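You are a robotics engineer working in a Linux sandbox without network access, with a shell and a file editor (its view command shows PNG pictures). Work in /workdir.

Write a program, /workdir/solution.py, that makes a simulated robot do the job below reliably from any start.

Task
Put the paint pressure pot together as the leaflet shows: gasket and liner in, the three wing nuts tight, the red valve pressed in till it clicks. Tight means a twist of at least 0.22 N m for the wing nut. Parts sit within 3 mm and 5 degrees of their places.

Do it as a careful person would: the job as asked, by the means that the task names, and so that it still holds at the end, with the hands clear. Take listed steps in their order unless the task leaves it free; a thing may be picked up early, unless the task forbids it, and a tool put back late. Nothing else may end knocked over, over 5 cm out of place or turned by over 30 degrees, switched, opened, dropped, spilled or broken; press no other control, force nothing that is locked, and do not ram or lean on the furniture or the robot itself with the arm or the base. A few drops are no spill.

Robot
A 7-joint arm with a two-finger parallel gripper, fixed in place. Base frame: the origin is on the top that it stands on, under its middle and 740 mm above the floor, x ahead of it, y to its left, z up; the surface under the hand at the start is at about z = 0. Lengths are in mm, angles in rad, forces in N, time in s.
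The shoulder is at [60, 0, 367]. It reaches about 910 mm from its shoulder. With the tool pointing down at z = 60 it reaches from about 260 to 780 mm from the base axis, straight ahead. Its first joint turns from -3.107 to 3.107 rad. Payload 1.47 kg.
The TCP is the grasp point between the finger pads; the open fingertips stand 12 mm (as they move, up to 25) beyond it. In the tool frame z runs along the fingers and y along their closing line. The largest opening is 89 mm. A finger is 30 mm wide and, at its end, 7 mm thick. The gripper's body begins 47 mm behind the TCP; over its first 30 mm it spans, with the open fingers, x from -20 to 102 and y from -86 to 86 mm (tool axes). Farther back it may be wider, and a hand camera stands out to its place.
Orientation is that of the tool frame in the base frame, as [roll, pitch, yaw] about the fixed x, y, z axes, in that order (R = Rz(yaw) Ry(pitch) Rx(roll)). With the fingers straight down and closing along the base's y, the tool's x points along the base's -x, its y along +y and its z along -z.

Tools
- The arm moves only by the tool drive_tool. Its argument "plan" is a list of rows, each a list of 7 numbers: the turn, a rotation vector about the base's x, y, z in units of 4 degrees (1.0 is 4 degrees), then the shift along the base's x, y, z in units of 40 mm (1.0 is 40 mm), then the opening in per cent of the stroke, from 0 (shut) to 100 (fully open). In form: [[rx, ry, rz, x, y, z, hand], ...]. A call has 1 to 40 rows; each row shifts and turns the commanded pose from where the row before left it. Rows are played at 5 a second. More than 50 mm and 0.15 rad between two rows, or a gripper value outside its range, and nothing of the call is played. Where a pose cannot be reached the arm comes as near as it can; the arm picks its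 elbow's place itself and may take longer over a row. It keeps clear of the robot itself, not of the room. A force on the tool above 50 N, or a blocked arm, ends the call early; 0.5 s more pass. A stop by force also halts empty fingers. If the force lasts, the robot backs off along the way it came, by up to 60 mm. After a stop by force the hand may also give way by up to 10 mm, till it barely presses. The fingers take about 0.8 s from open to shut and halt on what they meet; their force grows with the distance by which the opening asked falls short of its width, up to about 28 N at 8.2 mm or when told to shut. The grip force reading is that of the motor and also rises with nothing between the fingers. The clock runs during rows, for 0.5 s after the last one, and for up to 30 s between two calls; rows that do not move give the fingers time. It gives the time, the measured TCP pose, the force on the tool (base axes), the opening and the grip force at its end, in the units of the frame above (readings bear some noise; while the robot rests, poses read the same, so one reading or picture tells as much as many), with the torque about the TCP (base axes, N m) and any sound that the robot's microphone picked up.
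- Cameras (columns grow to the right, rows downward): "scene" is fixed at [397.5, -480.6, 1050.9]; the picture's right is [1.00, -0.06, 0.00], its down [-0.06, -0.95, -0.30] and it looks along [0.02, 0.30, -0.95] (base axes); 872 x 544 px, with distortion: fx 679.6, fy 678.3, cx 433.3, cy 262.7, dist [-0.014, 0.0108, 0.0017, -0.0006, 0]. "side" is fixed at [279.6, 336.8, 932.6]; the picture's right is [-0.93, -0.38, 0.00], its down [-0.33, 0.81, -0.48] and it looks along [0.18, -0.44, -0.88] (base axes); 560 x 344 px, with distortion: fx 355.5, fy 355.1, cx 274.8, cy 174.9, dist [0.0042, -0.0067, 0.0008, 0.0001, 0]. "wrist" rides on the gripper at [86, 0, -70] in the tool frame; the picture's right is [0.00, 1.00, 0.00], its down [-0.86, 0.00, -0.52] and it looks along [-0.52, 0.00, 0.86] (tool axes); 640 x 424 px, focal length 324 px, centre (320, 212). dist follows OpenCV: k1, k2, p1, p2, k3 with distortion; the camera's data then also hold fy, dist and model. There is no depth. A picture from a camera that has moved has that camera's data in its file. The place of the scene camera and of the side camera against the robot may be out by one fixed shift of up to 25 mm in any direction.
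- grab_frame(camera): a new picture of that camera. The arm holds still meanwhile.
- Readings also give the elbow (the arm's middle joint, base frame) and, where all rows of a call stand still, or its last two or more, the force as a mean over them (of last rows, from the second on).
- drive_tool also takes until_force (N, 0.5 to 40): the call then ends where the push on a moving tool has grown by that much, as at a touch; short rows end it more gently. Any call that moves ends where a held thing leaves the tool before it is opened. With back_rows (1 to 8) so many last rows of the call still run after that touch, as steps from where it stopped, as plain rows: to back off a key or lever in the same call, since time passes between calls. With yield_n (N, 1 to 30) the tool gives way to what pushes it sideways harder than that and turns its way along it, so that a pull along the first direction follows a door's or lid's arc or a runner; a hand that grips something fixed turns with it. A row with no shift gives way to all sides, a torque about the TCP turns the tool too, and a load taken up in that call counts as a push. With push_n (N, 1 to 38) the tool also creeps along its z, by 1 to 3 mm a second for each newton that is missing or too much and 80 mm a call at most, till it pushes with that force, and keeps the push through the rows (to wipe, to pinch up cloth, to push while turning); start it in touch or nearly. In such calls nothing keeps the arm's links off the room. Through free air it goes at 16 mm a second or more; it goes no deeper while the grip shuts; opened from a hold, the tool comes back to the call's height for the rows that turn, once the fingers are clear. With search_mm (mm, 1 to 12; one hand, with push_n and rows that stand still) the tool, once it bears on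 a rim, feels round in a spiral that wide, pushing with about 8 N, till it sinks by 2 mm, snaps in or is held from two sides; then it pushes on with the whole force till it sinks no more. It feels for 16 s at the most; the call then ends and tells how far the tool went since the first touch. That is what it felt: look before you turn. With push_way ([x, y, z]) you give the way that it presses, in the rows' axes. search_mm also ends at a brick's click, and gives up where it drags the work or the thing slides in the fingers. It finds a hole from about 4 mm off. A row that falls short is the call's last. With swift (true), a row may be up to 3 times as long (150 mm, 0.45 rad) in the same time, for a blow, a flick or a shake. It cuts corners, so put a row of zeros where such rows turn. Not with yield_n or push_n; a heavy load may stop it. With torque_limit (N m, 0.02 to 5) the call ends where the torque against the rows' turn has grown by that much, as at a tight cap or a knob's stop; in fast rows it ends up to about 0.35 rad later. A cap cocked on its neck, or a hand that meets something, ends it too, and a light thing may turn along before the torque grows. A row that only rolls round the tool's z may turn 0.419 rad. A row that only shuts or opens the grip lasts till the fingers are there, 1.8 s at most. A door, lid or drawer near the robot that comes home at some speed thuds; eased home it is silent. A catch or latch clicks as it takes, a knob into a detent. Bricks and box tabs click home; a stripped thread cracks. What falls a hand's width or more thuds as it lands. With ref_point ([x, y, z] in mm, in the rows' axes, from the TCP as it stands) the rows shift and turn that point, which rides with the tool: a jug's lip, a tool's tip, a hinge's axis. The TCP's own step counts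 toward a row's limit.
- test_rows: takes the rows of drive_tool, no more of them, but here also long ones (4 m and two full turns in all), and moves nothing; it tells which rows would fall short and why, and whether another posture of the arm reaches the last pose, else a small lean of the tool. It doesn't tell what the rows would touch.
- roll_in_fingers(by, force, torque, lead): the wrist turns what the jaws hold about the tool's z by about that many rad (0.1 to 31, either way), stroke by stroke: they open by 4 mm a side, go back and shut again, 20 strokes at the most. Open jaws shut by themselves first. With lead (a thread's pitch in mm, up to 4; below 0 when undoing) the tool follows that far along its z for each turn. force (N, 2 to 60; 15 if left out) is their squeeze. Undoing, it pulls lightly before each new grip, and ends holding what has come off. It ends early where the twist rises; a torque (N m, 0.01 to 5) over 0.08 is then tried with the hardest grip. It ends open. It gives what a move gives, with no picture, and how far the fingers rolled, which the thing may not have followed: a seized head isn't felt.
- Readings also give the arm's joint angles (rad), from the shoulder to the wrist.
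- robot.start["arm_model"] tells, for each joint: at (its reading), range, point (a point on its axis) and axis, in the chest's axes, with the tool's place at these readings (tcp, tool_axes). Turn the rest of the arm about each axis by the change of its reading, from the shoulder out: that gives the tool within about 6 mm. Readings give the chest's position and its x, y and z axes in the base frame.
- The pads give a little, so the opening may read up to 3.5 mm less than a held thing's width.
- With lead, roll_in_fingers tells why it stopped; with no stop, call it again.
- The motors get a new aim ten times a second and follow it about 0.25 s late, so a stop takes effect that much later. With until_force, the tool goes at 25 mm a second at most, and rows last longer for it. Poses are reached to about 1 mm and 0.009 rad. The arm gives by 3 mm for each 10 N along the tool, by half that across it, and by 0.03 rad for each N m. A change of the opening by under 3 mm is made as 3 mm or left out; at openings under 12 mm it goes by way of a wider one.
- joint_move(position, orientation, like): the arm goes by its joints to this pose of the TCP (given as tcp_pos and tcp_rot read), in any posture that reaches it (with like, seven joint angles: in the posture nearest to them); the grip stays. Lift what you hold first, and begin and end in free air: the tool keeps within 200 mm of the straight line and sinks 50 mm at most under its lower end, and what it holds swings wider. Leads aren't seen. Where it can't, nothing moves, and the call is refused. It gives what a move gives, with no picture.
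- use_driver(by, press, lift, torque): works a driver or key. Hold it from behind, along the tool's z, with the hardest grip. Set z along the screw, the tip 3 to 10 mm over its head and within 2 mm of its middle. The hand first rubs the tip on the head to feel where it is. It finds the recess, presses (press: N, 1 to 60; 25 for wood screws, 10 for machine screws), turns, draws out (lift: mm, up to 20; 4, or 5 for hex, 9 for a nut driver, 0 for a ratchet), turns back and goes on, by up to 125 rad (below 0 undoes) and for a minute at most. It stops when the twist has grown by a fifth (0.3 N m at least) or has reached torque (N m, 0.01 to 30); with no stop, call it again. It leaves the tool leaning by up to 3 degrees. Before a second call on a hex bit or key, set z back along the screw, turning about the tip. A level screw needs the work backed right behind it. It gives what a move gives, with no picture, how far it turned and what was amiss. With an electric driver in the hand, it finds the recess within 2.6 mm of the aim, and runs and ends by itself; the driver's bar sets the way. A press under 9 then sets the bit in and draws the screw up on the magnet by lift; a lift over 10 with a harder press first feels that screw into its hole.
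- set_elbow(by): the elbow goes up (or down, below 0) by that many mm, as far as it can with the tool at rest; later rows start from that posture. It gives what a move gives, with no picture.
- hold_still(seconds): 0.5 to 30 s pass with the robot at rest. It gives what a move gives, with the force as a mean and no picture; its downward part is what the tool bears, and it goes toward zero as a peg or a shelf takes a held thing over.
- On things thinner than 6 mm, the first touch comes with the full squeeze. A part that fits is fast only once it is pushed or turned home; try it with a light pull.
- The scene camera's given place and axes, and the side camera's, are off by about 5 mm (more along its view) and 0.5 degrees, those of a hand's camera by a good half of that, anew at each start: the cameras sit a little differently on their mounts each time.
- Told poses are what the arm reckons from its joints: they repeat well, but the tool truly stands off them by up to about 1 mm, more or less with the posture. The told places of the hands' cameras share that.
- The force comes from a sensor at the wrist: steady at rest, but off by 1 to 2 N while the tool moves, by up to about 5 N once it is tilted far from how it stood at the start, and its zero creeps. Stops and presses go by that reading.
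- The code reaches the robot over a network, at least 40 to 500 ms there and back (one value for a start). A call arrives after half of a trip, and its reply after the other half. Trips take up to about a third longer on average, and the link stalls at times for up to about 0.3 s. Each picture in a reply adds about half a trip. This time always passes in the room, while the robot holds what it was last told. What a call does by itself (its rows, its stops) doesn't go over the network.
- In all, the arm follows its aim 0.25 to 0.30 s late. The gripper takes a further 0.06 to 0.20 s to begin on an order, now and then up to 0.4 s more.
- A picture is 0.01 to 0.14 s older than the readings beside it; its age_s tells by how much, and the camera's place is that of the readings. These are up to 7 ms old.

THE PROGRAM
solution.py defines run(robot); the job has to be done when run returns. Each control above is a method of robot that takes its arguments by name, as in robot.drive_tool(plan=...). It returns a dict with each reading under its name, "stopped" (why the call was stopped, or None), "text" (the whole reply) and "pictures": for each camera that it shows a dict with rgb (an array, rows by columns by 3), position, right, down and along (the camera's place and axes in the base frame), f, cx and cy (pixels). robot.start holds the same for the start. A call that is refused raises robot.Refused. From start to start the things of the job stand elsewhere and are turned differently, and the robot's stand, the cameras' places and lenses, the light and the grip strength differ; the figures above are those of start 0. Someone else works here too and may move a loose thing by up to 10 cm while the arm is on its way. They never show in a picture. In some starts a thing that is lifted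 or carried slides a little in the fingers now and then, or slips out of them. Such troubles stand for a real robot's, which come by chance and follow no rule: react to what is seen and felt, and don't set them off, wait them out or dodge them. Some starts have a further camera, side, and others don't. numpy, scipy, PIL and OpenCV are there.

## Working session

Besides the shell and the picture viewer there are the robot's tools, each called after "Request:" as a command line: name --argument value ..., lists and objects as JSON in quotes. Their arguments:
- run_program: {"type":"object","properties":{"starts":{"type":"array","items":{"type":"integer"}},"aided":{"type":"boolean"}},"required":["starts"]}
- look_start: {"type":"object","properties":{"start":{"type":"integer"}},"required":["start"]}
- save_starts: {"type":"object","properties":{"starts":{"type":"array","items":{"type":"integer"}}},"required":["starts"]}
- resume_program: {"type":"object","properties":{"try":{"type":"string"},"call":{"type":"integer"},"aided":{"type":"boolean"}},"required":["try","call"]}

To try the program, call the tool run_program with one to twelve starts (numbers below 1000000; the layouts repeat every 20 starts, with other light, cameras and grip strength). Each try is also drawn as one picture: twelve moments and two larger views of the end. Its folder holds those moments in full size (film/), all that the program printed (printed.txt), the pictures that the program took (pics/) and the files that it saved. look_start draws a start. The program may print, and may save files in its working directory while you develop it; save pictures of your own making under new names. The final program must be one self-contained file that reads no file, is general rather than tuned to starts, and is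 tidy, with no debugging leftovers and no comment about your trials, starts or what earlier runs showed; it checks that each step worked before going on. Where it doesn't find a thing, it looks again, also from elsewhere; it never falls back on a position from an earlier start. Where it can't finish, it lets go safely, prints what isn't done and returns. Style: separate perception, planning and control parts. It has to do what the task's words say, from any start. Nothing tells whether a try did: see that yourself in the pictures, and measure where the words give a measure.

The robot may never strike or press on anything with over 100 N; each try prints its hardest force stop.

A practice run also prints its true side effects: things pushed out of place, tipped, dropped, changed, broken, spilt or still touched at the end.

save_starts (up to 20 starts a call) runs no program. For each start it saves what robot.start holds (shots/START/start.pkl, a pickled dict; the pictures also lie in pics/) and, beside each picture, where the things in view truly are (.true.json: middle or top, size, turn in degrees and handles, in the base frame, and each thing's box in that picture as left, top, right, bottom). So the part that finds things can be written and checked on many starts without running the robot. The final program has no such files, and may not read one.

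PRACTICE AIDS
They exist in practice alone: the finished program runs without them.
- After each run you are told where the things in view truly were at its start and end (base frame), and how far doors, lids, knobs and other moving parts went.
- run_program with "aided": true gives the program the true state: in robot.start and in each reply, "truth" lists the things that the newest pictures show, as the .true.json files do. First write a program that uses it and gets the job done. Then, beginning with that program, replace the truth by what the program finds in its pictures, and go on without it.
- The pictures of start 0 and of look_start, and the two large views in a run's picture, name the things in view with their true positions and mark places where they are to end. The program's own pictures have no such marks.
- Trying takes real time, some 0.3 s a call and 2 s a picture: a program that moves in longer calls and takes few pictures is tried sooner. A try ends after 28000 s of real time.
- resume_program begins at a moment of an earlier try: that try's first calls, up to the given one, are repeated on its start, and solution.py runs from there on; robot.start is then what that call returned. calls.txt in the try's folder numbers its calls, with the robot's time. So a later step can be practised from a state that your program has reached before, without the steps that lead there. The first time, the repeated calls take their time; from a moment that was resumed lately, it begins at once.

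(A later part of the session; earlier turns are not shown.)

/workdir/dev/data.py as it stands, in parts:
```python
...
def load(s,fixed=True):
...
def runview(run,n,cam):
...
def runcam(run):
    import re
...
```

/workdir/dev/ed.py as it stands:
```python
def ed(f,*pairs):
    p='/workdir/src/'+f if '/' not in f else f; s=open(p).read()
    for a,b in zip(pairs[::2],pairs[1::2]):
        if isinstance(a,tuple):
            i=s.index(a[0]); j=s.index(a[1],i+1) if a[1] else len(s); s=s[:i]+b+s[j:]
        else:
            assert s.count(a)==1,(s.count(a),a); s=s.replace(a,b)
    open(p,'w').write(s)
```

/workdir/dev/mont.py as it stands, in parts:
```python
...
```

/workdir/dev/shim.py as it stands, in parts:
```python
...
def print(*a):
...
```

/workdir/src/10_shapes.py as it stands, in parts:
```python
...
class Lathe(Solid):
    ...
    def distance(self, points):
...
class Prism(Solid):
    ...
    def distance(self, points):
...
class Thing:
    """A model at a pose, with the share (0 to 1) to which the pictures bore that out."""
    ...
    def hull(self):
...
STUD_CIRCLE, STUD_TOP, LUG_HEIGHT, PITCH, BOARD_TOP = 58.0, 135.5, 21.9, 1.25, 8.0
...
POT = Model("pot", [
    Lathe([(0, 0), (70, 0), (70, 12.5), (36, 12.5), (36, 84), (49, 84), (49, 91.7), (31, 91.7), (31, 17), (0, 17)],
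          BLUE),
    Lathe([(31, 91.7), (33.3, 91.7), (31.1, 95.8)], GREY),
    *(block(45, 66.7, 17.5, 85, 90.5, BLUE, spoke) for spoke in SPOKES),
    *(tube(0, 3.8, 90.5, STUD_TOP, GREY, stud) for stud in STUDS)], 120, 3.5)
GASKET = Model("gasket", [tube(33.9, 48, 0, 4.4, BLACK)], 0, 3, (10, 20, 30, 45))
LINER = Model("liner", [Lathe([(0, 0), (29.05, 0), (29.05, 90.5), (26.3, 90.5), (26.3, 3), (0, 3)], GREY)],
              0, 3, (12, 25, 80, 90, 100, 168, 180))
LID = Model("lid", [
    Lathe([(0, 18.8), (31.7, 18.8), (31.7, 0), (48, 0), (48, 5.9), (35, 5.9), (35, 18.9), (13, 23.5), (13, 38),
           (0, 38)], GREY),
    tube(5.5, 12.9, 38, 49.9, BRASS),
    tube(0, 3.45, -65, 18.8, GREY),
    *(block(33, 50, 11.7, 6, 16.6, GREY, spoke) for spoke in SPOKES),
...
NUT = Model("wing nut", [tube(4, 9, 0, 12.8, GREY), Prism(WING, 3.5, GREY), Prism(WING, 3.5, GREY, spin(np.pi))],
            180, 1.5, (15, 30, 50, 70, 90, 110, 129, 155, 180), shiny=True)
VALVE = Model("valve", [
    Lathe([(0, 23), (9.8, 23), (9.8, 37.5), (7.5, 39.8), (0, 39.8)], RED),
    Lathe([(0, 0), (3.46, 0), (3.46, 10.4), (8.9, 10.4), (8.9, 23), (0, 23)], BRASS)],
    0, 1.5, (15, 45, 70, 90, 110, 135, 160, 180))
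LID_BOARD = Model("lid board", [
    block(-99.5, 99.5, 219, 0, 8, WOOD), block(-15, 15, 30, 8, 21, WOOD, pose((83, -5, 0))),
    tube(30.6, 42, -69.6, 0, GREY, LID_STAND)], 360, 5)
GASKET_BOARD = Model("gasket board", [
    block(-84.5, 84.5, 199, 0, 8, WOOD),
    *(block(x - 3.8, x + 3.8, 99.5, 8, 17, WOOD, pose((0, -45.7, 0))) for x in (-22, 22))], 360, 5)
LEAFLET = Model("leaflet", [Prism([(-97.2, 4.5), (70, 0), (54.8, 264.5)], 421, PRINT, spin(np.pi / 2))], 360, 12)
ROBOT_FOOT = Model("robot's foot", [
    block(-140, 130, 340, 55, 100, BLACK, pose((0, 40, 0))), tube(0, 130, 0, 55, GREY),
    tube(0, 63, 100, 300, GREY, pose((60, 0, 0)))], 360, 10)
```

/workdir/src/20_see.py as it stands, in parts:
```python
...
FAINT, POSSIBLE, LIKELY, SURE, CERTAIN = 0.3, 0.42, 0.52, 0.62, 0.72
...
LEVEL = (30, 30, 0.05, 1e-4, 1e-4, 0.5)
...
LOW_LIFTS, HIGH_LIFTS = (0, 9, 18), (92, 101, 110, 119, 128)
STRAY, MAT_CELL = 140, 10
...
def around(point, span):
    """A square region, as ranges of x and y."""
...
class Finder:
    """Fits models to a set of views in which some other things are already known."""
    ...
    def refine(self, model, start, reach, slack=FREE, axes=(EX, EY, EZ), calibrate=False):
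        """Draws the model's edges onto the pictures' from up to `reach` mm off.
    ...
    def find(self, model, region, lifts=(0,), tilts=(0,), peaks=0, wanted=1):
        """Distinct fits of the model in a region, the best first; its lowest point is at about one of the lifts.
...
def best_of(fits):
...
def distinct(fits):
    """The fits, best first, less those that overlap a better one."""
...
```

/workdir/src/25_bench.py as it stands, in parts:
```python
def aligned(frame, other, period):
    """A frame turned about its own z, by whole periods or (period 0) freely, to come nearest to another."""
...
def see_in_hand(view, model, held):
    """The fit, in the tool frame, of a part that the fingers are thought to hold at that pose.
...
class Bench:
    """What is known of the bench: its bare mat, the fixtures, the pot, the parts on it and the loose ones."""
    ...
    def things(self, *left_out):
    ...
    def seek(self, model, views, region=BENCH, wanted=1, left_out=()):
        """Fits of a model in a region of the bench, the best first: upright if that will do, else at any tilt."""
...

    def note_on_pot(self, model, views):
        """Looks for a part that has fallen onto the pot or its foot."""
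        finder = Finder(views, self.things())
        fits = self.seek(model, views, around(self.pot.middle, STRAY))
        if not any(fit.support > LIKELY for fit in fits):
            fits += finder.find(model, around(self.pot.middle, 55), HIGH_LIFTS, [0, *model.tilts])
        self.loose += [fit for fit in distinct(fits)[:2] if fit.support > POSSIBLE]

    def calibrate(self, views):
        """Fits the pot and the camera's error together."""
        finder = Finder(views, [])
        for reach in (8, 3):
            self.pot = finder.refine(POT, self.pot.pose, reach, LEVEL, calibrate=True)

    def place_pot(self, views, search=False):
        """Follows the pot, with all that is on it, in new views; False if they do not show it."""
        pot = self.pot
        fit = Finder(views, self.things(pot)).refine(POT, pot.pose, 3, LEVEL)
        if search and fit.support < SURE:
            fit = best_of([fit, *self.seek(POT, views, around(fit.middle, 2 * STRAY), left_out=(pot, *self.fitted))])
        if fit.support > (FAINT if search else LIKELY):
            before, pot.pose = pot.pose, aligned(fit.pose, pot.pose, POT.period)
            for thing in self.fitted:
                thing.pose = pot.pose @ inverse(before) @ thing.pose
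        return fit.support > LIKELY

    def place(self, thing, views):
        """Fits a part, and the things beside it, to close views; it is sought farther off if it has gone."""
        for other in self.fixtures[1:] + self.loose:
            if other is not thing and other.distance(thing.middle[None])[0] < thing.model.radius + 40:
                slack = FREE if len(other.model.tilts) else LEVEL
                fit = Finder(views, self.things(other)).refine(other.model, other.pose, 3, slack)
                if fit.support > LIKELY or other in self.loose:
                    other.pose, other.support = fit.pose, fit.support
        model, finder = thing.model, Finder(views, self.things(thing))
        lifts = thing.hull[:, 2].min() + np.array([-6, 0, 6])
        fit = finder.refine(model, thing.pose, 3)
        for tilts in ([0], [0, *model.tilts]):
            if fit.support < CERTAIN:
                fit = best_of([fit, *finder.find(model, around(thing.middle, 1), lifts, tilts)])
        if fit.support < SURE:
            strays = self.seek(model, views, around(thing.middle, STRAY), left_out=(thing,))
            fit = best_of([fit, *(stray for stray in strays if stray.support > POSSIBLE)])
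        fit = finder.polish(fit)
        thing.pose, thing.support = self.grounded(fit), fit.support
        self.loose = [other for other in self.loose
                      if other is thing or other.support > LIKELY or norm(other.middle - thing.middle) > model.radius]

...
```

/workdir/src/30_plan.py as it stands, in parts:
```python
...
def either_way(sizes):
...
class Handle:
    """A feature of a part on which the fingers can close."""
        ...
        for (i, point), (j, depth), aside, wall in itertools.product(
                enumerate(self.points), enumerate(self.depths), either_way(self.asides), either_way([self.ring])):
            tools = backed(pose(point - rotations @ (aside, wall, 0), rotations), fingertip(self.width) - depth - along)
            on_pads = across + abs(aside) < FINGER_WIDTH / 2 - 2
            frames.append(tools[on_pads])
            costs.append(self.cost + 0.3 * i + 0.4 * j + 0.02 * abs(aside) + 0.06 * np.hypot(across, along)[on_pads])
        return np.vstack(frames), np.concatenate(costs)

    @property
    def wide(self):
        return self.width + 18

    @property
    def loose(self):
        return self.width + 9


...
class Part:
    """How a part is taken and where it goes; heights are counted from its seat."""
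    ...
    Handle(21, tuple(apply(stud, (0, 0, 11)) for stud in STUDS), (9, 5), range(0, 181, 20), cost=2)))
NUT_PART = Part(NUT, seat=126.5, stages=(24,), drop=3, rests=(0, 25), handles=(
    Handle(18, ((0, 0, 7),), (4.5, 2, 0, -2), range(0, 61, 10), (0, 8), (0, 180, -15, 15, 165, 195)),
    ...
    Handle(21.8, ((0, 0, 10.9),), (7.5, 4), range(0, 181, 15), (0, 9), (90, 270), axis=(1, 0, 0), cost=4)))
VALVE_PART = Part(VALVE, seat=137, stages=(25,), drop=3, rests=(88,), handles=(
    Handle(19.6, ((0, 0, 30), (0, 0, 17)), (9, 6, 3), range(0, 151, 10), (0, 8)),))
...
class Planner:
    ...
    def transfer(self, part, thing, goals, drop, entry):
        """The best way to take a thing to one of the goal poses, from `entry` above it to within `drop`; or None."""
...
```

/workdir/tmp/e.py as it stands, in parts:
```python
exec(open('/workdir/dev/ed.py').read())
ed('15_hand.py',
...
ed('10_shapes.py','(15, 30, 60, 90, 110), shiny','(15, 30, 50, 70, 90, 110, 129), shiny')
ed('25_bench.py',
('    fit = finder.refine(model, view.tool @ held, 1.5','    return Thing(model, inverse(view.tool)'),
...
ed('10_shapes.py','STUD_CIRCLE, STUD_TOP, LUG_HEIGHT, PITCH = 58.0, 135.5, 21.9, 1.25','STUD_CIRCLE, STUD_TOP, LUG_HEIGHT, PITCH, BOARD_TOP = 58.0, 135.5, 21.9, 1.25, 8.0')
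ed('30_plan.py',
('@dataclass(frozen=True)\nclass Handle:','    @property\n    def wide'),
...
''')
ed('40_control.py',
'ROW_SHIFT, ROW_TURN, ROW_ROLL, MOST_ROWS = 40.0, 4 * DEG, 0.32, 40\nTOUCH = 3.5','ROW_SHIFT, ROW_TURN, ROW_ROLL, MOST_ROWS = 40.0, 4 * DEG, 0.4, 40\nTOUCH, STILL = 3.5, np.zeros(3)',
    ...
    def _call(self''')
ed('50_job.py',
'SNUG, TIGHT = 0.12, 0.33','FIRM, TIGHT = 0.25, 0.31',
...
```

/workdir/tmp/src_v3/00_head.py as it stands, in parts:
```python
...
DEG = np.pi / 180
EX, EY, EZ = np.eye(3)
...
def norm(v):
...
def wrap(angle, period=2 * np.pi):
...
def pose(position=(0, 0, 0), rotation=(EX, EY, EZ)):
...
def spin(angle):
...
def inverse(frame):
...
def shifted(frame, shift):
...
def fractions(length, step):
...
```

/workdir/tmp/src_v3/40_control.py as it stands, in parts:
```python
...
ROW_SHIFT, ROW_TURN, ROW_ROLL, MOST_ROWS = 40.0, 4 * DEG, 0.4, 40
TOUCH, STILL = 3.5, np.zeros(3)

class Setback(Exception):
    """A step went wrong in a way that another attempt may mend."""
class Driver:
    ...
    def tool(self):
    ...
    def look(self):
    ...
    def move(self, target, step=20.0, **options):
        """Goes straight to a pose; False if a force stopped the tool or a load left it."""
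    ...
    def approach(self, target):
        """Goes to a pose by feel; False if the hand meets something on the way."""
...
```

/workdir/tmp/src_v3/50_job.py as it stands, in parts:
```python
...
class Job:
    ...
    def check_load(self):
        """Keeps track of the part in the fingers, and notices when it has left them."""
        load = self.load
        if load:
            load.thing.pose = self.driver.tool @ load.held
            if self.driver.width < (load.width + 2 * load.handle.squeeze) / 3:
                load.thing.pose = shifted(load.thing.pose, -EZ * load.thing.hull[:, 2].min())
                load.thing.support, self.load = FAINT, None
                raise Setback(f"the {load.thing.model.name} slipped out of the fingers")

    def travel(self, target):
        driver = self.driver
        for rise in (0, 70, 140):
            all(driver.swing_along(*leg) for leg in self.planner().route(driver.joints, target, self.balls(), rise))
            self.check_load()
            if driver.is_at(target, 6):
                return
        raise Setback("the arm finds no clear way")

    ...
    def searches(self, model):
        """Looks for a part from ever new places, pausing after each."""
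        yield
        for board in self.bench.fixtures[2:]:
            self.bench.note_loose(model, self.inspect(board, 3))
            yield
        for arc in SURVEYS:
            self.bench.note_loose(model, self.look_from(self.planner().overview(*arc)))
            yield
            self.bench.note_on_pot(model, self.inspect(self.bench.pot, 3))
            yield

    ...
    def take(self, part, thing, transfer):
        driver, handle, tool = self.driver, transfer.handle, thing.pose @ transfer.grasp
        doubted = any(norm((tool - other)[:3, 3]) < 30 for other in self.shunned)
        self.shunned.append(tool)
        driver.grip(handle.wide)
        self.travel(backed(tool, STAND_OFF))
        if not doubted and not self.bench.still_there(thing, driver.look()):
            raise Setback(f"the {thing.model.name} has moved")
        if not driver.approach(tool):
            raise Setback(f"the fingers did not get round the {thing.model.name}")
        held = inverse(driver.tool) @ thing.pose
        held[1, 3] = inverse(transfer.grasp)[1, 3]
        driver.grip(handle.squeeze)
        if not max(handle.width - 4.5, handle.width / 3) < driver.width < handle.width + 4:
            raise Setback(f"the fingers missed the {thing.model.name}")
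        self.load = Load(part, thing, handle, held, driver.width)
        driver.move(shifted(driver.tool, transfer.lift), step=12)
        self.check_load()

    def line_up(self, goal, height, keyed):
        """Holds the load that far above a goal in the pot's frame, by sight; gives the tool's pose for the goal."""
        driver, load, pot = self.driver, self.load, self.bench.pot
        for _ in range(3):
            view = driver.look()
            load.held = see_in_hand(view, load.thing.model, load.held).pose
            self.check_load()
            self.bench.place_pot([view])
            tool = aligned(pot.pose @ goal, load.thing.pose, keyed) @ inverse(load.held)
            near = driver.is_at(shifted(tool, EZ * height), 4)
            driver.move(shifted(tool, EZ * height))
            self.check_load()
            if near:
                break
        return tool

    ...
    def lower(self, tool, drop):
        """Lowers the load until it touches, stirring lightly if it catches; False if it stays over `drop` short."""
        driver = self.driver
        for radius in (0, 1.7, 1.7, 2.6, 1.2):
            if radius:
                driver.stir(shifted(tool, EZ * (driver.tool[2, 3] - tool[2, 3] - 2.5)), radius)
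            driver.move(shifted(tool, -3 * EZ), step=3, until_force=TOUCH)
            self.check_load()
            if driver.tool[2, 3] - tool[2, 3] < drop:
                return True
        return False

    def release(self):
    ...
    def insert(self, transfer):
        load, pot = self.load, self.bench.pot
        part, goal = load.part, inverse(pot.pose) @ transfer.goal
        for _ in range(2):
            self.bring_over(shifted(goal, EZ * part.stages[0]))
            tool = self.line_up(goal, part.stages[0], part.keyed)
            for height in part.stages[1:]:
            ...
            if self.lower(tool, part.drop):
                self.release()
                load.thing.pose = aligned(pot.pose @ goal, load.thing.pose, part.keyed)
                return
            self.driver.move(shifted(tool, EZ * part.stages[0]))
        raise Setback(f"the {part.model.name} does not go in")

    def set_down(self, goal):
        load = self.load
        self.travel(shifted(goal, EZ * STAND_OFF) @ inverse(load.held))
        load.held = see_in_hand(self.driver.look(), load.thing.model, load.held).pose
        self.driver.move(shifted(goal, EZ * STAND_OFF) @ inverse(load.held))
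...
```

```bash
cd /workdir && cat > tmp/e1.py <<'E'
exec(open('/workdir/dev/ed.py').read())
ed('25_bench.py',
('    def note_on_pot(','    def calibrate('),
'''    def strays(self, model, views, point, left_out=()):
        """Fits of a part that has fallen or rolled away from a point, be it onto the pot; the best first."""
        finder, top = Finder(views, self.things(*left_out)), around(self.pot.middle, STUD_CIRCLE + 5)
        fits = self.seek(model, views, around(point, STRAY), left_out=left_out)
        for tilts in ([0], model.tilts) if norm((point - self.pot.middle)[:2]) < POT.radius else ():
            if not any(fit.support > SURE for fit in fits):
                fits += finder.find(model, top, HIGH_LIFTS, tilts)
        return [fit for fit in distinct(fits) if fit.support > POSSIBLE]

    def note_at_pot(self, model, views):
        self.loose += self.strays(model, views, self.pot.middle)[:2]

    def let_fall(self, thing):
        """Takes a thing to have dropped straight down onto whatever is under it."""
        others, thing.support = self.things(thing), FAINT
        while thing.hull[:, 2].min() > 0 and all(other.distance(thing.hull).min() > -1 for other in others):
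            thing.pose = shifted(thing.pose, -2 * EZ)

''',
('    def place_pot(','    def place(self'),
'''    def _fit_pot(self, views, frame):
        """A fit of the pot that starts from this pose, with all that is on it taken along."""
        moved = [Thing(thing.model, frame @ inverse(self.pot.pose) @ thing.pose) for thing in self.fitted]
        return Finder(views, self.things(self.pot, *self.fitted) + moved).refine(POT, frame, 3, LEVEL)

    def _turn_pot(self, views, place):
        """The pose at this place in which the pot and all that is on it are turned as the views show them."""
        finder, pot = Finder(views, self.things(self.pot, *self.fitted)), self.pot
        frames = pose(place, pot.pose[:3, :3]) @ [spin(POT.period * (share - 0.5)) for share in fractions(80, 1)]
        evidence = sum(finder.evidence(thing.model, frames @ inverse(pot.pose) @ thing.pose, np.zeros((1, 3)), 2)
                       for thing in (pot, *self.fitted) if thing.model.period)
        return frames[evidence.argmax()]

    def place_pot(self, views, search=False):
        """Follows the pot, with all that is on it, in new views; False if they do not show it."""
        pot, fit = self.pot, self._fit_pot(views, self.pot.pose)
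        if search and fit.support < SURE:
            found = self.seek(POT, views, around(fit.middle, 2 * STRAY), left_out=(pot, *self.fitted))
            starts = [self._turn_pot(views, other.pose[:3, 3]) for other in (fit, *found[:1])]
            fit = best_of([fit, *(self._fit_pot(views, start) for start in starts)])
        if fit.support > (POSSIBLE if search else LIKELY):
            motion = fit.pose @ inverse(pot.pose)
            for thing in (pot, *self.fitted):
                thing.pose = motion @ thing.pose
        return fit.support > LIKELY

''',
'''            strays = self.seek(model, views, around(thing.middle, STRAY), left_out=(thing,))
            fit = best_of([fit, *(stray for stray in strays if stray.support > POSSIBLE)])
''','''            fit = best_of([fit, *self.strays(model, views, thing.middle, (thing,))])
''')
ed('40_control.py','TOUCH, STILL = 3.5, np.zeros(3)','TOUCH, TUG, STILL = 3.5, 7.0, np.zeros(3)')
ed('50_job.py',
('        load = self.load\n        if load:\n            load.thing.pose = self.driver.tool','    def travel('),
'''        load, width = self.load, self.driver.width
        if not load:
            return
        if load.handle is NUT_TIPS and NUT_HUB.fits(width):
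            load.handle, load.held, load.width = NUT_HUB, load.held @ spin(np.pi / 2), width
        load.thing.pose = self.driver.tool @ load.held
        if width < (load.width + 2 * load.handle.squeeze) / 3:
            self.load = None
            self.bench.let_fall(load.thing)
            raise Setback(f"the {load.thing.model.name} slipped out of the fingers")

''',
'self.bench.note_on_pot(','self.bench.note_at_pot(',
'''        if not max(handle.width - 4.5, handle.width / 3) < driver.width < handle.width + 4:
''','''        if not handle.fits(driver.width):
''',
'''        driver.move(shifted(driver.tool, transfer.lift), step=12)
        self.check_load()
''','''        if not self.lift(transfer.lift):
            raise Setback(f"the {thing.model.name} is caught on something")

    def lift(self, shift):
        """Lifts the load by that shift; if something holds it back, it is put back and let go, and this gives False."""
        driver, start = self.driver, self.driver.tool
        free = driver.move(shifted(start, shift), until_force=TUG)
        self.check_load()
        if not free:
            driver.approach(start)
            self.check_load()
            self.release()
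        return free
''',
'''            driver.move(shifted(tool, EZ * height))
            self.check_load()
            if near:
''','''            free = driver.move(shifted(tool, EZ * height), until_force=TOUCH)
            self.check_load()
            if near or not free:
''',
'''            if driver.tool[2, 3] - tool[2, 3] < drop:
                return True
        return False
''','''            if driver.tool[2, 3] - tool[2, 3] < drop + 3 * (radius > 0):
                return True
        return False
''',
'''                self.release()
                load.thing.pose = aligned(pot.pose @ goal, load.thing.pose, part.keyed)
                return
            self.driver.move(shifted(tool, EZ * part.stages[0]))
        raise Setback(f"the {part.model.name} does not go in")
''','''                self.release()
            else:
                self.lift(EZ * (tool[2, 3] + part.stages[0] - self.driver.tool[2, 3]).clip(10))
            if not self.load:
                load.thing.pose = aligned(pot.pose @ goal, load.thing.pose, part.keyed)
                return
        if part.model is NUT:  # one that was lost may have landed on this stud
            self.bench.loose.insert(0, Thing(NUT, pot.pose @ goal, FAINT))
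        raise Setback(f"the {part.model.name} does not go in")
''')
ed('30_plan.py',
'''    @property
    def wide(self):''','''    def fits(self, opening):
        """Whether fingers that have halted at this opening may be holding the handle."""
        return max(self.width - 4.5, self.width / 3) < opening < self.width + 4

    @property
    def wide(self):''',
('NUT_PART = Part(','VALVE_PART ='),
'''NUT_HUB = Handle(18, ((0, 0, 7),), (4.5, 2, 0, -2), range(0, 61, 10), (0, 8), (0, 180, -15, 15, 165, 195))
NUT_TIPS = Handle(36.6, ((0, 0, 15.5),), (7.5, 5.5, 4, 3, 2, 1.2), range(0, 131, 10), (0, 4, 6.5, 9, 11, 13),
                  tuple(either_way(range(68, 113, 11))), tips=(18.2, 0, 0), cost=1)
NUT_PART = Part(NUT, seat=126.5, stages=(24,), drop=3, rests=(0, 25), handles=(
    NUT_HUB,
    Handle(3.5, ((0, 0, 18), (14, 0, 17), (-14, 0, 17)), (4, 2.5), range(0, 61, 10), (0, 8), (0, 180), cost=1.4),
    NUT_TIPS,
    Handle(21.8, ((0, 0, 10.9),), (7.5, 4), range(0, 181, 15), (0, 9), (90, 270), axis=(1, 0, 0), cost=4)))
''')
E
python3 tmp/e1.py && awk 'length>120' src/*.py; grep -h -B3 -A8 'w36\|w37' runs/02[345]_*/trace.txt | grep -e 'to_' -e see_in_hand -e Trying -e take| sed 's/  */ /g' | cut -c1-170
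```

```text
[158 274s c52 w354] see_in_hand d [-0.1 -0.3 -0.4] r [-0.2 0.7 0.9] w19.4 valve [450.2 293.6 156.6] T0.6 Y11 s0.80 | err [-0. 0.5 -0.4] T0 Y163.0
[165 284s c52 w369] see_in_hand d [ 0.1 0.1 -0.2] r [-0. 0. 0.3] w19.4 valve [451.2 293. 156.5] T0.2 Y11 s0.79 | err [ 0.2 1.1 -0.5] T1 Y163.0
[170 290s c53 w377] see_in_hand d [-0.5 -0.2 0.1] r [-0. -0.1 -0.6] w19.4 valve [451.3 293.6 156.8] T0.1 Y12 s0.80 | err [ 0.3 0.7 -0.2] T1 Y164.0
[175 296s c53 w388] see_in_hand d [0.5 0.2 0. ] r [-0. 0.2 0.1] w19.4 valve [452. 293.1 156.7] T0.3 Y12 s0.80 | err [-0.1 1.1 -0.3] T1 Y164.0
[154 298s c37 w354] see_in_hand d [ 0.3 -0.1 0. ] r [-0.2 -0.7 -0.6] w19.5 valve [529.1 -43.8 156.4] T0.7 Y18 s0.74 | err [-0.7 -1.8 0.4] T1 Y-139.0
[163 316s c37 w379] see_in_hand d [ 0. -0. -0.2] r [-0. -0.1 0. ] w19.5 valve [529.6 -43.9 156.7] T0.1 Y18 s0.74 | err [-0.4 -0.9 -0.3] T1 Y-139.0
[170 328s c38 w402] see_in_hand d [-0.2 -0.2 0.1] r [-0.1 -0.4 -0.2] w19.5 valve [529.2 -43. 157.1] T0.8 Y18 s0.72 | err [-0.5 -1. 0.1] T2 Y-139.0
[172 273s c37 w349] see_in_hand d [0.1 0.4 0.1] r [ 0.2 -0.4 -0.2] w19.5 valve [391.6 29.7 156.8] T0.5 Y37 s0.76 | err [-1.2 -0.4 -0.2] T2 Y-36.0
[181 288s c37 w372] see_in_hand d [-0.6 -0.3 0.2] r [-0.1 -3.3 0.3] w19.5 valve [390.3 29.2 156.8] T3.4 Y37 s0.75 | err [-1.6 -0.6 -0.3] T4 Y-36.0
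[188 298s c38 w390] see_in_hand d [-0.3 0.2 -0.3] r [ 0.1 -0.1 -0.5] w19.5 valve [391.7 29.6 157. ] T0.1 Y37 s0.74 | err [-1.3 -0.4 -1. ] T2 Y-36.0
[169 263s c37 w347] see_in_hand d [-0.1 0.3 0.3] r [ 0.2 -0.7 0.6] w19.6 valve [ 441.5 -120.4 156.1] T0.7 Y-25 s0.77 | err [-0.3 -0.6 -0.9] T2 Y27.0
[176 273s c38 w364] see_in_hand d [-0.2 -0.2 0.3] r [-0.2 -0.4 0.3] w19.6 valve [ 441.7 -119.4 157. ] T0.3 Y-25 s0.77 | err [-0.2 -0.4 0. ] T1 Y27.0
[181 279s c38 w373] see_in_hand d [0.2 0.2 0.2] r [0.2 0.1 0.4] w19.6 valve [ 441.1 -120.4 156.8] T0.7 Y-25 s0.75 | err [ 0.1 -0.6 -1.2] T1 Y27.0
[191 296s c39 w406] see_in_hand d [-0.3 0.2 -0.6] r [ 0.1 -1.1 -0.3] w19.6 valve [ 441.2 -120.3 157. ] T1.0 Y-25 s0.75 | err [-0.5 -0.4 -1. ] T3 Y26.0
[170 366s c68 w472] to_seat w37 cost 1.11 lean 0/0 tipz 8.0 lift [ 0. 0. 42.] goal [ 237.1 -379. 126.5]
[176 382s c68 w483] take w 36.8 f 27.7
[180 388s c69 w492] see_in_hand d [0.6 0.2 0.5] r [-0.3 0.6 -0.4] w36.8 wing nut [ 236.9 -380. 144.1] T0.6 Y3 s0.75 | err [-0.1 0.1 -0.3] T0 Y3.0
[87 157s c57 w355] to_seat w26 cost 0.00 lean 0/0 tipz 27.0 lift [ 0. 0. 78.] goal [ 475.6 -150.4 97. ]
[93 168s c58 w366] take w 25.6 f 28.0
[97 173s c59 w376] see_in_hand d [ 0.1 -0.3 0.5] r [ 0.3 -0.3 -0.1] w25.6 lid [ 476.5 -150.2 216.8] T0.2 Y117 s0.76 | err [ 1.1 0.8 -0.1] T0 Y-3.0
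[100 179s c59 w383] see_in_hand d [ 0.1 -0.1 -0.1] r [0.1 0.1 0. ] w25.6 lid [ 475.7 -150.5 144.8] T0.2 Y117 s0.73 | err [ 1.3 0.5 -0.2] T0 Y-3.0
[114 199s c63 w413] to_seat w18 cost 0.19 lean 0/0 tipz 2.5 lift [ 0. 0. 42.] goal [ 423.9 -176.5 126.5]
[124 208s c43 w347] to_seat w18 cost 0.20 lean 0/0 tipz 2.5 lift [ 0. 0. 42.] goal [440.5 31.7 126.5]
[130 219s c43 w358] take w 17.2 f 27.9
[135 225s c44 w371] see_in_hand d [6.3 0.3 1.3] r [ 0.9 5. -4.9] w16.7 wing nut [448.3 31.5 142.9] T5.1 Y21 s0.57 | err [ 6.2 -0.7 5.5] T0 Y23.0
[137 227s c45 w374] see_in_hand d [-0.3 -0.2 0.7] r [-0.1 -1.5 -0.1] w16.7 wing nut [440.6 31.9 144.5] T1.6 Y21 s0.64 | err [ 6. -0.1 5.1] T5 Y23.0
[151 249s c46 w443] see_in_hand d [-1.5 -0.3 0.9] r [-0.4 -1.2 -0.7] w16.7 wing nut [438.8 31.8 143.2] T1.3 Y16 s0.68 | err [ 4.1 -1.2 3.8] T4 Y17.0
[391 631s c91 w1052] Trying again: the wing nut slipped out of the fingers.
[404 649s c97 w1077] to_seat w37 cost 5.50 lean 21/70 tipz 2.6 lift [ 0. 0. 42.] goal [431.9 54.2 126.5]
[409 662s c98 w1086] Trying again: the fingers missed the wing nut.
[416 673s c100 w1098] to_seat w18 cost 0.16 lean 0/0 tipz 2.5 lift [ 0. 0. 42.] goal [431.9 54.2 126.5]
[421 685s c100 w1106] take w 17.2 f 27.7
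[427 691s c101 w1116] see_in_hand d [ 1.5 0.1 -0.8] r [-0.3 -0.1 -1.7] w17.2 wing nut [434.8 53.9 146.9] T0.5 Y15 s0.72 | err [0.8 0. 0.5] T0 Y15.0
[114 226s c40 w373] to_seat w18 cost 0.16 lean 0/0 tipz 2.5 lift [ 0. 0. 42.] goal [ 366.1 -156.4 126.5]
[120 241s c41 w385] take w 17.2 f 28.2
[125 247s c41 w396] see_in_hand d [ 0. -0.6 -0.1] r [-0.5 -0.1 -0.7] w17.2 wing nut [ 365.6 -156.2 144.2] T0.3 Y-3 s0.73 | err [-1.3 0.9 0.8] T0 Y-3.0
[86 171s c56 w357] to_seat w26 cost 0.00 lean 0/0 tipz 27.0 lift [ 0. 0. 78.] goal [436.9 -92. 97. ]
[92 184s c57 w368] take w 25.6 f 28.1
[96 188s c58 w376] see_in_hand d [ 1. 0. -0.1] r [ 0. -0. 0.] w25.6 lid [437.2 -91.9 216.9] T0.2 Y45 s0.79 | err [ 0.9 -0.2 -0.1] T0 Y-75.0
[99 194s c58 w383] see_in_hand d [-0.9 0.2 -0. ] r [-0. 0. 0.1] w25.6 lid [435.8 -92. 144.9] T0.2 Y45 s0.79 | err [ 0.5 -0.5 -0.1] T0 Y-75.0
[113 218s c62 w416] to_seat w18 cost 0.56 lean 20/20 tipz 5.5 lift [ 0. 0. 42.] goal [395.7 -51.2 126.5]
[86 152s c52 w347] to_seat w26 cost 0.07 lean 10/10 tipz 27.2 lift [ 0. 0. 78.] goal [451.3 293.3 97. ]
[92 163s c53 w356] take w 25.9 f 28.2
[96 168s c53 w365] see_in_hand d [ 0.3 -0.1 0. ] r [-0.1 0. -0. ] w25.9 lid [452.2 293.4 217.6] T0.2 Y-34 s0.79 | err [-0.1 -0.4 0.5] T0 Y-34.0
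[99 173s c54 w372] see_in_hand d [-0.1 0.2 -0.1] r [ 0.1 -0. 0. ] w25.9 lid [451.9 293.1 145.5] T0.2 Y-33 s0.79 | err [ 0.4 -0.6 0.4] T0 Y-33.0
[117 205s c60 w416] to_seat w18 cost 0.35 lean 4/10 tipz 4.0 lift [ 0. 0. 42.] goal [393.6 297.5 126.5]
[123 218s c60 w437] take w 18.0 f 27.8
[95 175s c47 w329] take w 6.8 f 28.1
[101 183s c48 w342] see_in_hand d [-0.6 -0.3 -1.2] r [-0.3 0.1 -0.3] w6.8 lid [ 306.1 -313.2 85. ] T56.6 Y-60 s0.72 | err [1.1 0.3 0.5] T57 Y76.0
[116 209s c54 w379] to_seat w26 cost 0.59 lean 27/30 tipz 28.9 lift [ 0. 0. 42.] goal [392.9 -52.7 97. ]
[122 220s c54 w396] Trying again: the lid slipped out of the fingers.
[133 239s c59 w429] to_seat w26 cost 0.53 lean 35/20 tipz 27.8 lift [ 0. 0. 42.] goal [392.9 -52.7 97. ]
[116 184s c40 w335] Trying again: the wing nut has moved.
[127 206s c47 w365] to_seat w37 cost 1.48 lean 10/10 tipz 6.8 lift [ 0. 0. 102.] goal [512.2 11.6 126.5]
[132 217s c47 w374] Trying again: the wing nut has moved.
[139 227s c50 w387] to_seat w37 cost 1.49 lean 10/10 tipz 6.8 lift [ 0. 0. 102.] goal [512.2 11.6 126.5]
[146 242s c50 w399] take w 36.8 f 28.0
[151 248s c51 w408] see_in_hand d [0.7 0.1 0.9] r [-0.3 0.9 -0.3] w36.8 wing nut [513.5 11.1 144.1] T0.8 Y-131 s0.73 | err [ 0.5 0.3 -0.4] T0 Y49.0
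[120 225s c40 w367] to_seat w18 cost 0.14 lean 0/0 tipz 2.5 lift [ 0. 0. 42.] goal [356.1 74.7 126.5]
[126 238s c41 w379] take w 17.3 f 27.8
[131 243s c41 w389] see_in_hand d [-0. 0.2 -0.9] r [ 0.3 -0.1 0.5] w17.3 wing nut [356.3 74.2 145.4] T0.3 Y-171 s0.68 | err [0.3 0.2 2. ] T0 Y9.0
[105 178s c43 w356] see_in_hand d [0.4 0.1 0.2] r [0.4 0.2 0.7] w25.5 lid [339.1 64.9 144.6] T0.3 Y73 s0.72 | err [-0.5 -0.2 -0.4] T0 Y73.0
[119 199s c49 w384] to_seat w18 cost 0.35 lean 0/0 tipz 2.5 lift [ 0. 0. 42.] goal [283.2 80.9 126.5]
[125 210s c49 w395] take w 17.2 f 27.5
[130 215s c50 w406] see_in_hand d [ 0.6 0. -0.6] r [0.1 1.4 3.1] w16.8 wing nut [284.3 81.3 145.3] T1.6 Y11 s0.49 | err [-0. 0.3 0.9] T2 Y21.0
[93 179s c58 w353] to_seat w26 cost 0.00 lean 0/0 tipz 27.0 lift [ 0. 0. 96.] goal [ 390.5 -129.1 97. ]
[99 191s c58 w365] take w 26.0 f 27.7
[103 195s c59 w373] see_in_hand d [0.2 0.2 0.3] r [ 0. 0.2 -0. ] w26.0 lid [ 391.2 -129.7 216.9] T0.3 Y41 s0.78 | err [ 0.1 -0.9 -0.1] T0 Y-80.0
[106 200s c59 w381] see_in_hand d [-0. 0.1 -0.5] r [0. 0.1 0. ] w26.0 lid [ 390.7 -129.4 145.8] T0.1 Y41 s0.78 | err [ 0.5 -0.5 -0.2] T0 Y-80.0
[120 221s c63 w425] to_seat w18 cost 0.19 lean 0/0 tipz 2.5 lift [ 0. 0. 42.] goal [352.7 -85.3 126.5]
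[226 481s c91 w802] to_seat w37 cost 5.96 lean 1/90 tipz 15.5 lift [ 0. 0. 42.] goal [ 446.6 -118.9 126.5]
[232 499s c91 w814] take w 16.7 f 28.0
[249 543s c94 w866] see_in_hand d [-5.9 0. -2.2] r [-0.1 10.7 0.7] w16.7 wing nut [ 447.6 -120.1 139.1] T10.7 Y175 s0.47 | err [-0.7 1.9 -3.5] T3 Y-54.0
[251 544s c94 w869] see_in_hand d [-0.5 0.2 -0.4] r [ 0. -3. 0.3] w16.7 wing nut [ 447.3 -120. 143.6] T3.0 Y175 s0.46 | err [-0.8 1.5 -4.8] T8 Y-54.0
[75 166s c55 w343] to_seat w58 cost 0.05 lean 0/0 tipz 73.0 lift [ 0. 0. 42.] goal [ 440.7 -120.5 18. ]
[81 181s c56 w354] take w 56.4 f 16.2
[85 185s c56 w362] see_in_hand d [-0.2 0.7 0.7] r [ 0.4 -0.4 -1.4] w56.4 liner [ 439.5 -119.9 152.1] T0.8 Y-21 s0.80 | err [-1.1 0.5 -0.2] T0 Y-112.0
[88 191s c57 w369] see_in_hand d [-0.1 0.5 -0.2] r [-0.3 0.1 -0.1] w56.4 liner [ 441. -121.4 108.4] T0.3 Y-21 s0.86 | err [-0.2 -0.1 0.1] T1 Y-112.0
[101 216s c61 w403] to_seat w26 cost 0.00 lean 0/0 tipz 27.0 lift [ 0. 0. 78.] goal [ 440.5 -120.6 97. ]
[107 230s c62 w416] take w 25.9 f 27.4
[197 431s c78 w704] Trying again: the wing nut slipped out of the fingers.
[208 452s c86 w730] to_seat w37 cost 4.82 lean 39/50 tipz 4.6 lift [ 0. 0. 42.] goal [ 405.2 -167. 126.5]
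[214 471s c87 w743] take w 37.2 f 28.3
[216 477s c87 w749] Trying again: the wing nut slipped out of the fingers.
[233 504s c93 w778] to_seat w4 cost 1.71 lean 10/10 tipz 12.7 lift [ 0. 0. 42.] goal [ 405.2 -167. 126.5]
[239 519s c93 w790] take w 4.0 f 26.0
[282 636s c107 w959] to_seat w37 cost 2.79 lean 40/40 tipz 11.3 lift [ 0. 0. 42.] goal [ 496.7 -129. 126.5]
[288 654s c108 w971] take w 36.8 f 27.5
[293 661s c109 w982] see_in_hand d [-1.2 0.4 -0.1] r [ 0.1 -0.6 -1.9] w36.8 wing nut [ 495.6 -129.6 144. ] T1.0 Y114 s0.51 | err [-0.4 0.6 -1.4] T0 Y112.0
```

```bash
cd /workdir && grep -l 'w37 cost 5.96' runs/02*/trace.txt; cat > tmp/e2.py <<'E'
exec(open('/workdir/dev/ed.py').read())
ed('50_job.py','''        if load.handle is NUT_TIPS and NUT_HUB.fits(width):
            load.handle, load.held, load.width = NUT_HUB, load.held @ spin(np.pi / 2), width
''','''        if load.handle is NUT_TIPS and NUT_HUB.fits(width):  # the wings have swung out from between the pads
            view, load.handle, load.width = self.driver.look(), NUT_HUB, width
            load.held = best_of(see_in_hand(view, NUT, load.held @ spin(a * DEG)) for a in range(30, 151, 15)).pose
''')
E
python3 tmp/e2.py; cat dev/t_hand2.py | head -40
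```

```text
runs/025_start76/trace.txt
from t_hand import *
import data
RUNS=[os.path.basename(d) for d in sorted(glob.glob('/workdir/runs/02[145]_*'))]
def allcases(models):
    for run in RUNS:
        pe=np.median([np.array(re.search(r'err \[([^\]]*)\]',l).group(1).split(),float) for l in open(f'/workdir/runs/{run}/trace.txt') if 'place_pot True' in l and 'err' in l],0)
        for c in cases(run):
            if c[2] in models and not (run=='025_start63' and c[0]>135) and not (run=='025_start76' and 240<c[0]<260): yield (run,pe)+c
def test(C,fn,label,verbose=False):
    rng=np.random.default_rng(0)
    for slide in (0,1):
      for model in {c[4] for c in C}:
        E=[]
        for run,pe,n,v,m,off,held,u in C:
            if m is not model: continue
            h=held
            if slide:
                if abs(err(m,v.tool@held,off,u)[2])>2.5: continue
                h=inverse(v.tool)@shifted(v.tool@held,EZ*rng.uniform(3,8)); h[1,3]=held[1,3]
            r=fn(v,m,h); e=err(m,v.tool@r.pose,off,u)-pe; E.append((norm(e[:2]),abs(e[2]),r.support))
            if verbose and (E[-1][0]>1.8 or E[-1][1]>2): print('    ',slide,run,n,m.name,'w%.0f'%v.opening,e,'%.2f'%r.support)
        E=np.array(E); print(label,'slide' if slide else 'plain',model.name,len(E),'xy',np.percentile(E[:,0],[50,90,100]),'z',np.percentile(E[:,1],[50,90,100]),'s',np.percentile(E[:,2],[10,50]),flush=True)
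if __name__=='__main__':
    C=list(allcases([eval(a) for a in sys.argv[1:]])); test(C,see_in_hand,'now',True)
```

```bash
cd /workdir/dev && cat > t_state.py <<'E'
from data import *
MODELS={m.name:m for m in (POT,GASKET,LINER,LID,NUT,VALVE,LID_BOARD,GASKET_BOARD,LEAFLET,ROBOT_FOOT)}
def states(run): return pickle.load(open(f'/workdir/tmp/st_{run}.pkl','rb'))
def bench_from(s):
    T=lambda t:Thing(MODELS[t[0]],t[1].copy(),t[2]); b=Bench(); b.mat=s['mat']; b.pot=T(s['pot'])
    b.fixtures,b.fitted,b.loose=([T(t) for t in s[k]] for k in ('fixtures','fitted','loose')); return b
def yaw(P): return np.arctan2(P[1,0],P[0,0])/DEG
def potline(b,vs):
    u=[u for v in vs for u in v.truth or [] if u['name'].endswith('pressure pot')]
    return 'err %s %.1f'%((b.pot.pose[:2,3]-u[-1]['centre'][:2]).round(1),wrap(yaw(b.pot.pose)-u[-1]['yaw'],120)) if u else 'no truth'
if __name__=='__main__':
  rng=np.random.default_rng(1)
  for run in sys.argv[2:]:
    cam=runcam(run)
    for kind,ns,s,arg in states(run):
        if kind=='pot' and arg:
            b=bench_from(s); vs=[runview(run,n,cam) for n in ns]; t=time.time(); s0=b._fit_pot(vs,b.pot.pose).support
            if sys.argv[1]!='0':
                k=rng.choice([0.15,1]); M=pose(rng.normal(size=3)*[40,40,0]*k)@b.pot.pose@spin(rng.uniform(5,12)*DEG*rng.choice([-1,1])*(1+2*(k==1)))@inverse(b.pot.pose)
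                for x in (b.pot,*b.fitted): x.pose=M@x.pose
            a=potline(b,vs); s1=b._fit_pot(vs,b.pot.pose).support; r=b.place_pot(vs,True)
            print(run[-2:],ns[-1],len(vs),len(b.fitted),'s%.2f'%s0,a,'s%.2f ->'%s1,r,potline(b,vs),'%.0fs'%(time.time()-t),flush=True)
E
python3 t_state.py 0 025_start63 025_start70 > ../tmp/o1 2>&1 & python3 t_state.py 1 025_start66 025_start77; wait; cat ../tmp/o1
```

```text
66 55 2 0 s0.79 err [4.1 2.9] 6.9 s0.61 -> True err [-0.3  1.6] -0.2 2s
66 81 2 1 s0.75 err [-21.8  24.4] -15.8 s0.06 -> True err [-0.3  1.5] -0.3 2s
66 109 2 2 s0.79 err [ 21.4 -28.2] 21.3 s0.06 -> True err [-0.1  1.6] 0.0 2s
66 134 2 3 s0.66 err [-1.  -0.7] -7.0 s0.41 -> True err [-0.6  1.6] -0.3 2s
66 138 2 4 s0.85 err [-2.5  9.3] 11.3 s0.23 -> True err [-0.3  1.6] -0.4 2s
66 159 2 4 s0.80 err [-1.4 -1. ] 12.6 s0.54 -> True err [-0.9  2.2] 0.0 2s
66 185 2 4 s0.74 err [11.5 -5.3] 9.6 s0.13 -> True err [-0.9  1.4] 0.7 3s
66 189 2 5 s0.70 err [ 25.7 -19.3] 16.9 s0.05 -> True err [-0.6  1.7] 0.3 3s
66 211 2 5 s0.71 err [-7.  -2.6] 11.2 s0.23 -> True err [-0.3  1.4] -0.2 3s
66 253 2 5 s0.75 err [3.2 2.6] 31.9 s0.30 -> True err [-0.3  1.6] 0.2 1s
66 257 2 6 s0.78 err [ 1.6 -3.6] 6.3 s0.57 -> True err [-0.2  1.4] -0.3 2s
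66 279 2 6 s0.79 err [-6.6  6.8] -8.6 s0.22 -> True err [-0.7  1.7] 0.0 2s
66 283 2 6 s0.70 err [ 1.7 12.3] -32.2 s0.22 -> False err [-0.4 -2.1] -3.0 3s
66 306 2 6 s0.73 err [-19.   11.1] -34.3 s0.09 -> True err [-0.5  2.1] -0.0 2s
66 332 2 6 s0.77 err [ 48.5 -10.1] -27.1 s0.02 -> True err [-0.6  1.8] 0.1 2s
66 353 2 6 s0.83 err [ 35.5 -12.1] -33.8 s0.04 -> True err [-0.5  2.1] -0.1 2s
66 368 2 6 s0.75 err [4.1 3.2] 10.9 s0.49 -> True err [-0.4  2.5] 0.2 2s
66 382 2 6 s0.79 err [ 3.6 -1.6] -7.1 s0.30 -> True err [-0.7  2.1] 0.1 2s
66 436 2 6 s0.82 err [4.4 2.3] 6.9 s0.43 -> True err [-0.8  1.2] 0.3 2s
77 57 2 0 s0.78 err [-90.5  -6.1] -30.4 s0.02 -> True err [-0.2 -0.4] -0.2 2s
77 97 2 1 s0.76 err [-26.7  33.8] 31.9 s0.04 -> True err [-0.5 -0.5] -0.3 2s
77 123 2 2 s0.77 err [ 1.8 -5.8] -7.1 s0.30 -> True err [-0.5 -0.7] -0.2 2s
77 160 2 3 s0.72 err [-4.5 -0. ] -10.4 s0.51 -> True err [-0.2 -0.7] -0.2 2s
77 164 2 4 s0.78 err [  0.2 -29.4] -24.7 s0.13 -> True err [-0.4 -0.7] -0.1 2s
77 185 2 4 s0.76 err [  9.8 -10. ] 7.9 s0.16 -> True err [ 0.2 -0.5] -0.1 2s
77 252 2 4 s0.68 err [-39.8 -50.4] -20.9 s0.01 -> True err [-0.3 -0.8] 0.5 2s
77 256 2 5 s0.75 err [-14.4  20.3] -30.8 s0.10 -> True err [ 0.1 -0.9] 0.6 2s
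77 277 2 5 s0.68 err [-33.8 -12.7] 26.1 s0.04 -> True err [-0.6 -0.1] 0.3 2s
77 304 2 5 s0.67 err [-44.2  57.7] -25.8 s0.05 -> True err [-0.2 -0.2] 0.2 2s
77 308 2 6 s0.70 err [-2.8 -1.7] 6.2 s0.56 -> True err [-0.5 -0.2] 0.2 2s
77 329 2 6 s0.69 err [ 4.6 -3.8] 6.0 s0.37 -> True err [-0.3 -0.3] 0.1 2s
77 333 2 6 s0.76 err [-36.3 -16. ] 32.7 s0.07 -> True err [-0.2 -0.3] 0.2 2s
77 366 2 6 s0.68 err [-85.7  -0.5] -25.7 s0.04 -> True err [ 0.  -0.4] 0.6 2s
77 394 2 6 s0.69 err [ 9.1 27.6] -35.0 s0.10 -> True err [-0.4 -0.4] 0.0 2s
77 427 2 6 s0.76 err [-24.1  -5.5] 23.0 s0.13 -> True err [-0.2 -0.5] 0.8 2s
77 441 2 6 s0.66 err [  6.8 -67.5] 21.0 s0.04 -> True err [-0.1 -0.5] 0.3 2s
77 456 2 6 s0.72 err [25.3 52.1] 15.3 s0.03 -> True err [-0.5 -0.7] -0.5 2s
63 56 2 0 s0.78 err [ 0.6 -0.1] -0.5 s0.78 -> True err [ 0.3 -0.3] -0.5 1s
63 87 2 1 s0.76 err [ 0.1 -0.2] -0.4 s0.76 -> True err [ 0.2 -0.2] -0.6 1s
63 119 2 2 s0.67 err [ 0.2 -0.4] -0.0 s0.67 -> True err [ 0.1 -0.2] -0.3 1s
63 170 2 3 s0.29 err [ 6.5 -0.3] -4.3 s0.29 -> True err [ 0.4 -0.7] 0.4 3s
63 220 2 3 s0.56 err [ 0.8 -0.1] 7.9 s0.56 -> True err [ 0.4 -0.4] 0.4 2s
70 56 2 0 s0.72 err [ 0.5 -0.2] 0.5 s0.72 -> True err [0.9 0.2] 0.6 1s
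70 82 2 1 s0.75 err [0.8 0.1] 0.2 s0.75 -> True err [ 0.9 -0. ] 0.3 1s
70 108 2 2 s0.76 err [ 0.5 -0.1] 0.2 s0.76 -> True err [ 0.8 -0.1] 0.2 1s
70 127 2 3 s0.69 err [ 0.9 -0.1] 0.2 s0.69 -> True err [ 0.2 -0.6] 0.5 1s
70 140 2 3 s0.68 err [ 0.4 -0.6] 0.6 s0.68 -> True err [0.5 0.1] 0.6 1s
70 144 2 4 s0.67 err [0.5 0. ] 0.6 s0.67 -> True err [ 0.6 -0.2] 0.7 1s
70 166 2 4 s0.77 err [ 0.6 -0.2] -0.3 s0.77 -> True err [0.5 0.1] -0.4 1s
70 192 2 4 s0.59 err [ 0.7 -0.1] -0.8 s0.59 -> True err [0.3 0.4] -0.4 3s
70 196 2 5 s0.65 err [0.4 0.4] -0.4 s0.65 -> True err [-0.1  0.2] -1.0 1s
70 217 2 5 s0.62 err [-0.1  0.1] -1.0 s0.62 -> True err [ 0.4 -0.3] -0.2 3s
70 242 2 5 s0.70 err [ 0.4 -0.3] -0.7 s0.70 -> True err [ 0.5 -0.1] -0.4 1s
70 246 2 6 s0.60 err [ 0.5 -0.1] -0.6 s0.60 -> True err [0.4 0.2] -0.5 1s
70 267 2 6 s0.58 err [0.4 0.3] -0.6 s0.58 -> True err [0.4 0. ] -0.6 2s
70 271 2 6 s0.67 err [0.4 0. ] -0.6 s0.67 -> True err [ 0.3 -0. ] -0.6 1s
70 293 2 6 s0.60 err [ 0.4 -0.1] 0.3 s0.60 -> True err [-0.2 -0.3] 0.7 2s
70 318 2 6 s0.67 err [ 0.1 -0.3] 0.7 s0.67 -> True err [ 0.4 -0.1] 0.1 1s
70 343 2 6 s0.69 err [ 0.5 -0. ] 0.0 s0.69 -> True err [0.7 0.2] 0.2 1s
70 356 2 6 s0.61 err [0.7 0.2] 0.2 s0.61 -> True err [0.8 0.2] 0.1 2s
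70 376 2 6 s0.67 err [0.8 0.1] -0.0 s0.67 -> True err [ 0.8 -0.2] -0.1 1s
70 380 4 6 s0.66 err [ 0.8 -0.1] -0.1 s0.66 -> True err [ 0.8 -0.1] 0.3 2s
70 414 2 6 s0.66 err [ 0.8 -0.2] 0.4 s0.66 -> True err [ 0.6 -0. ] 0.3 1s
```

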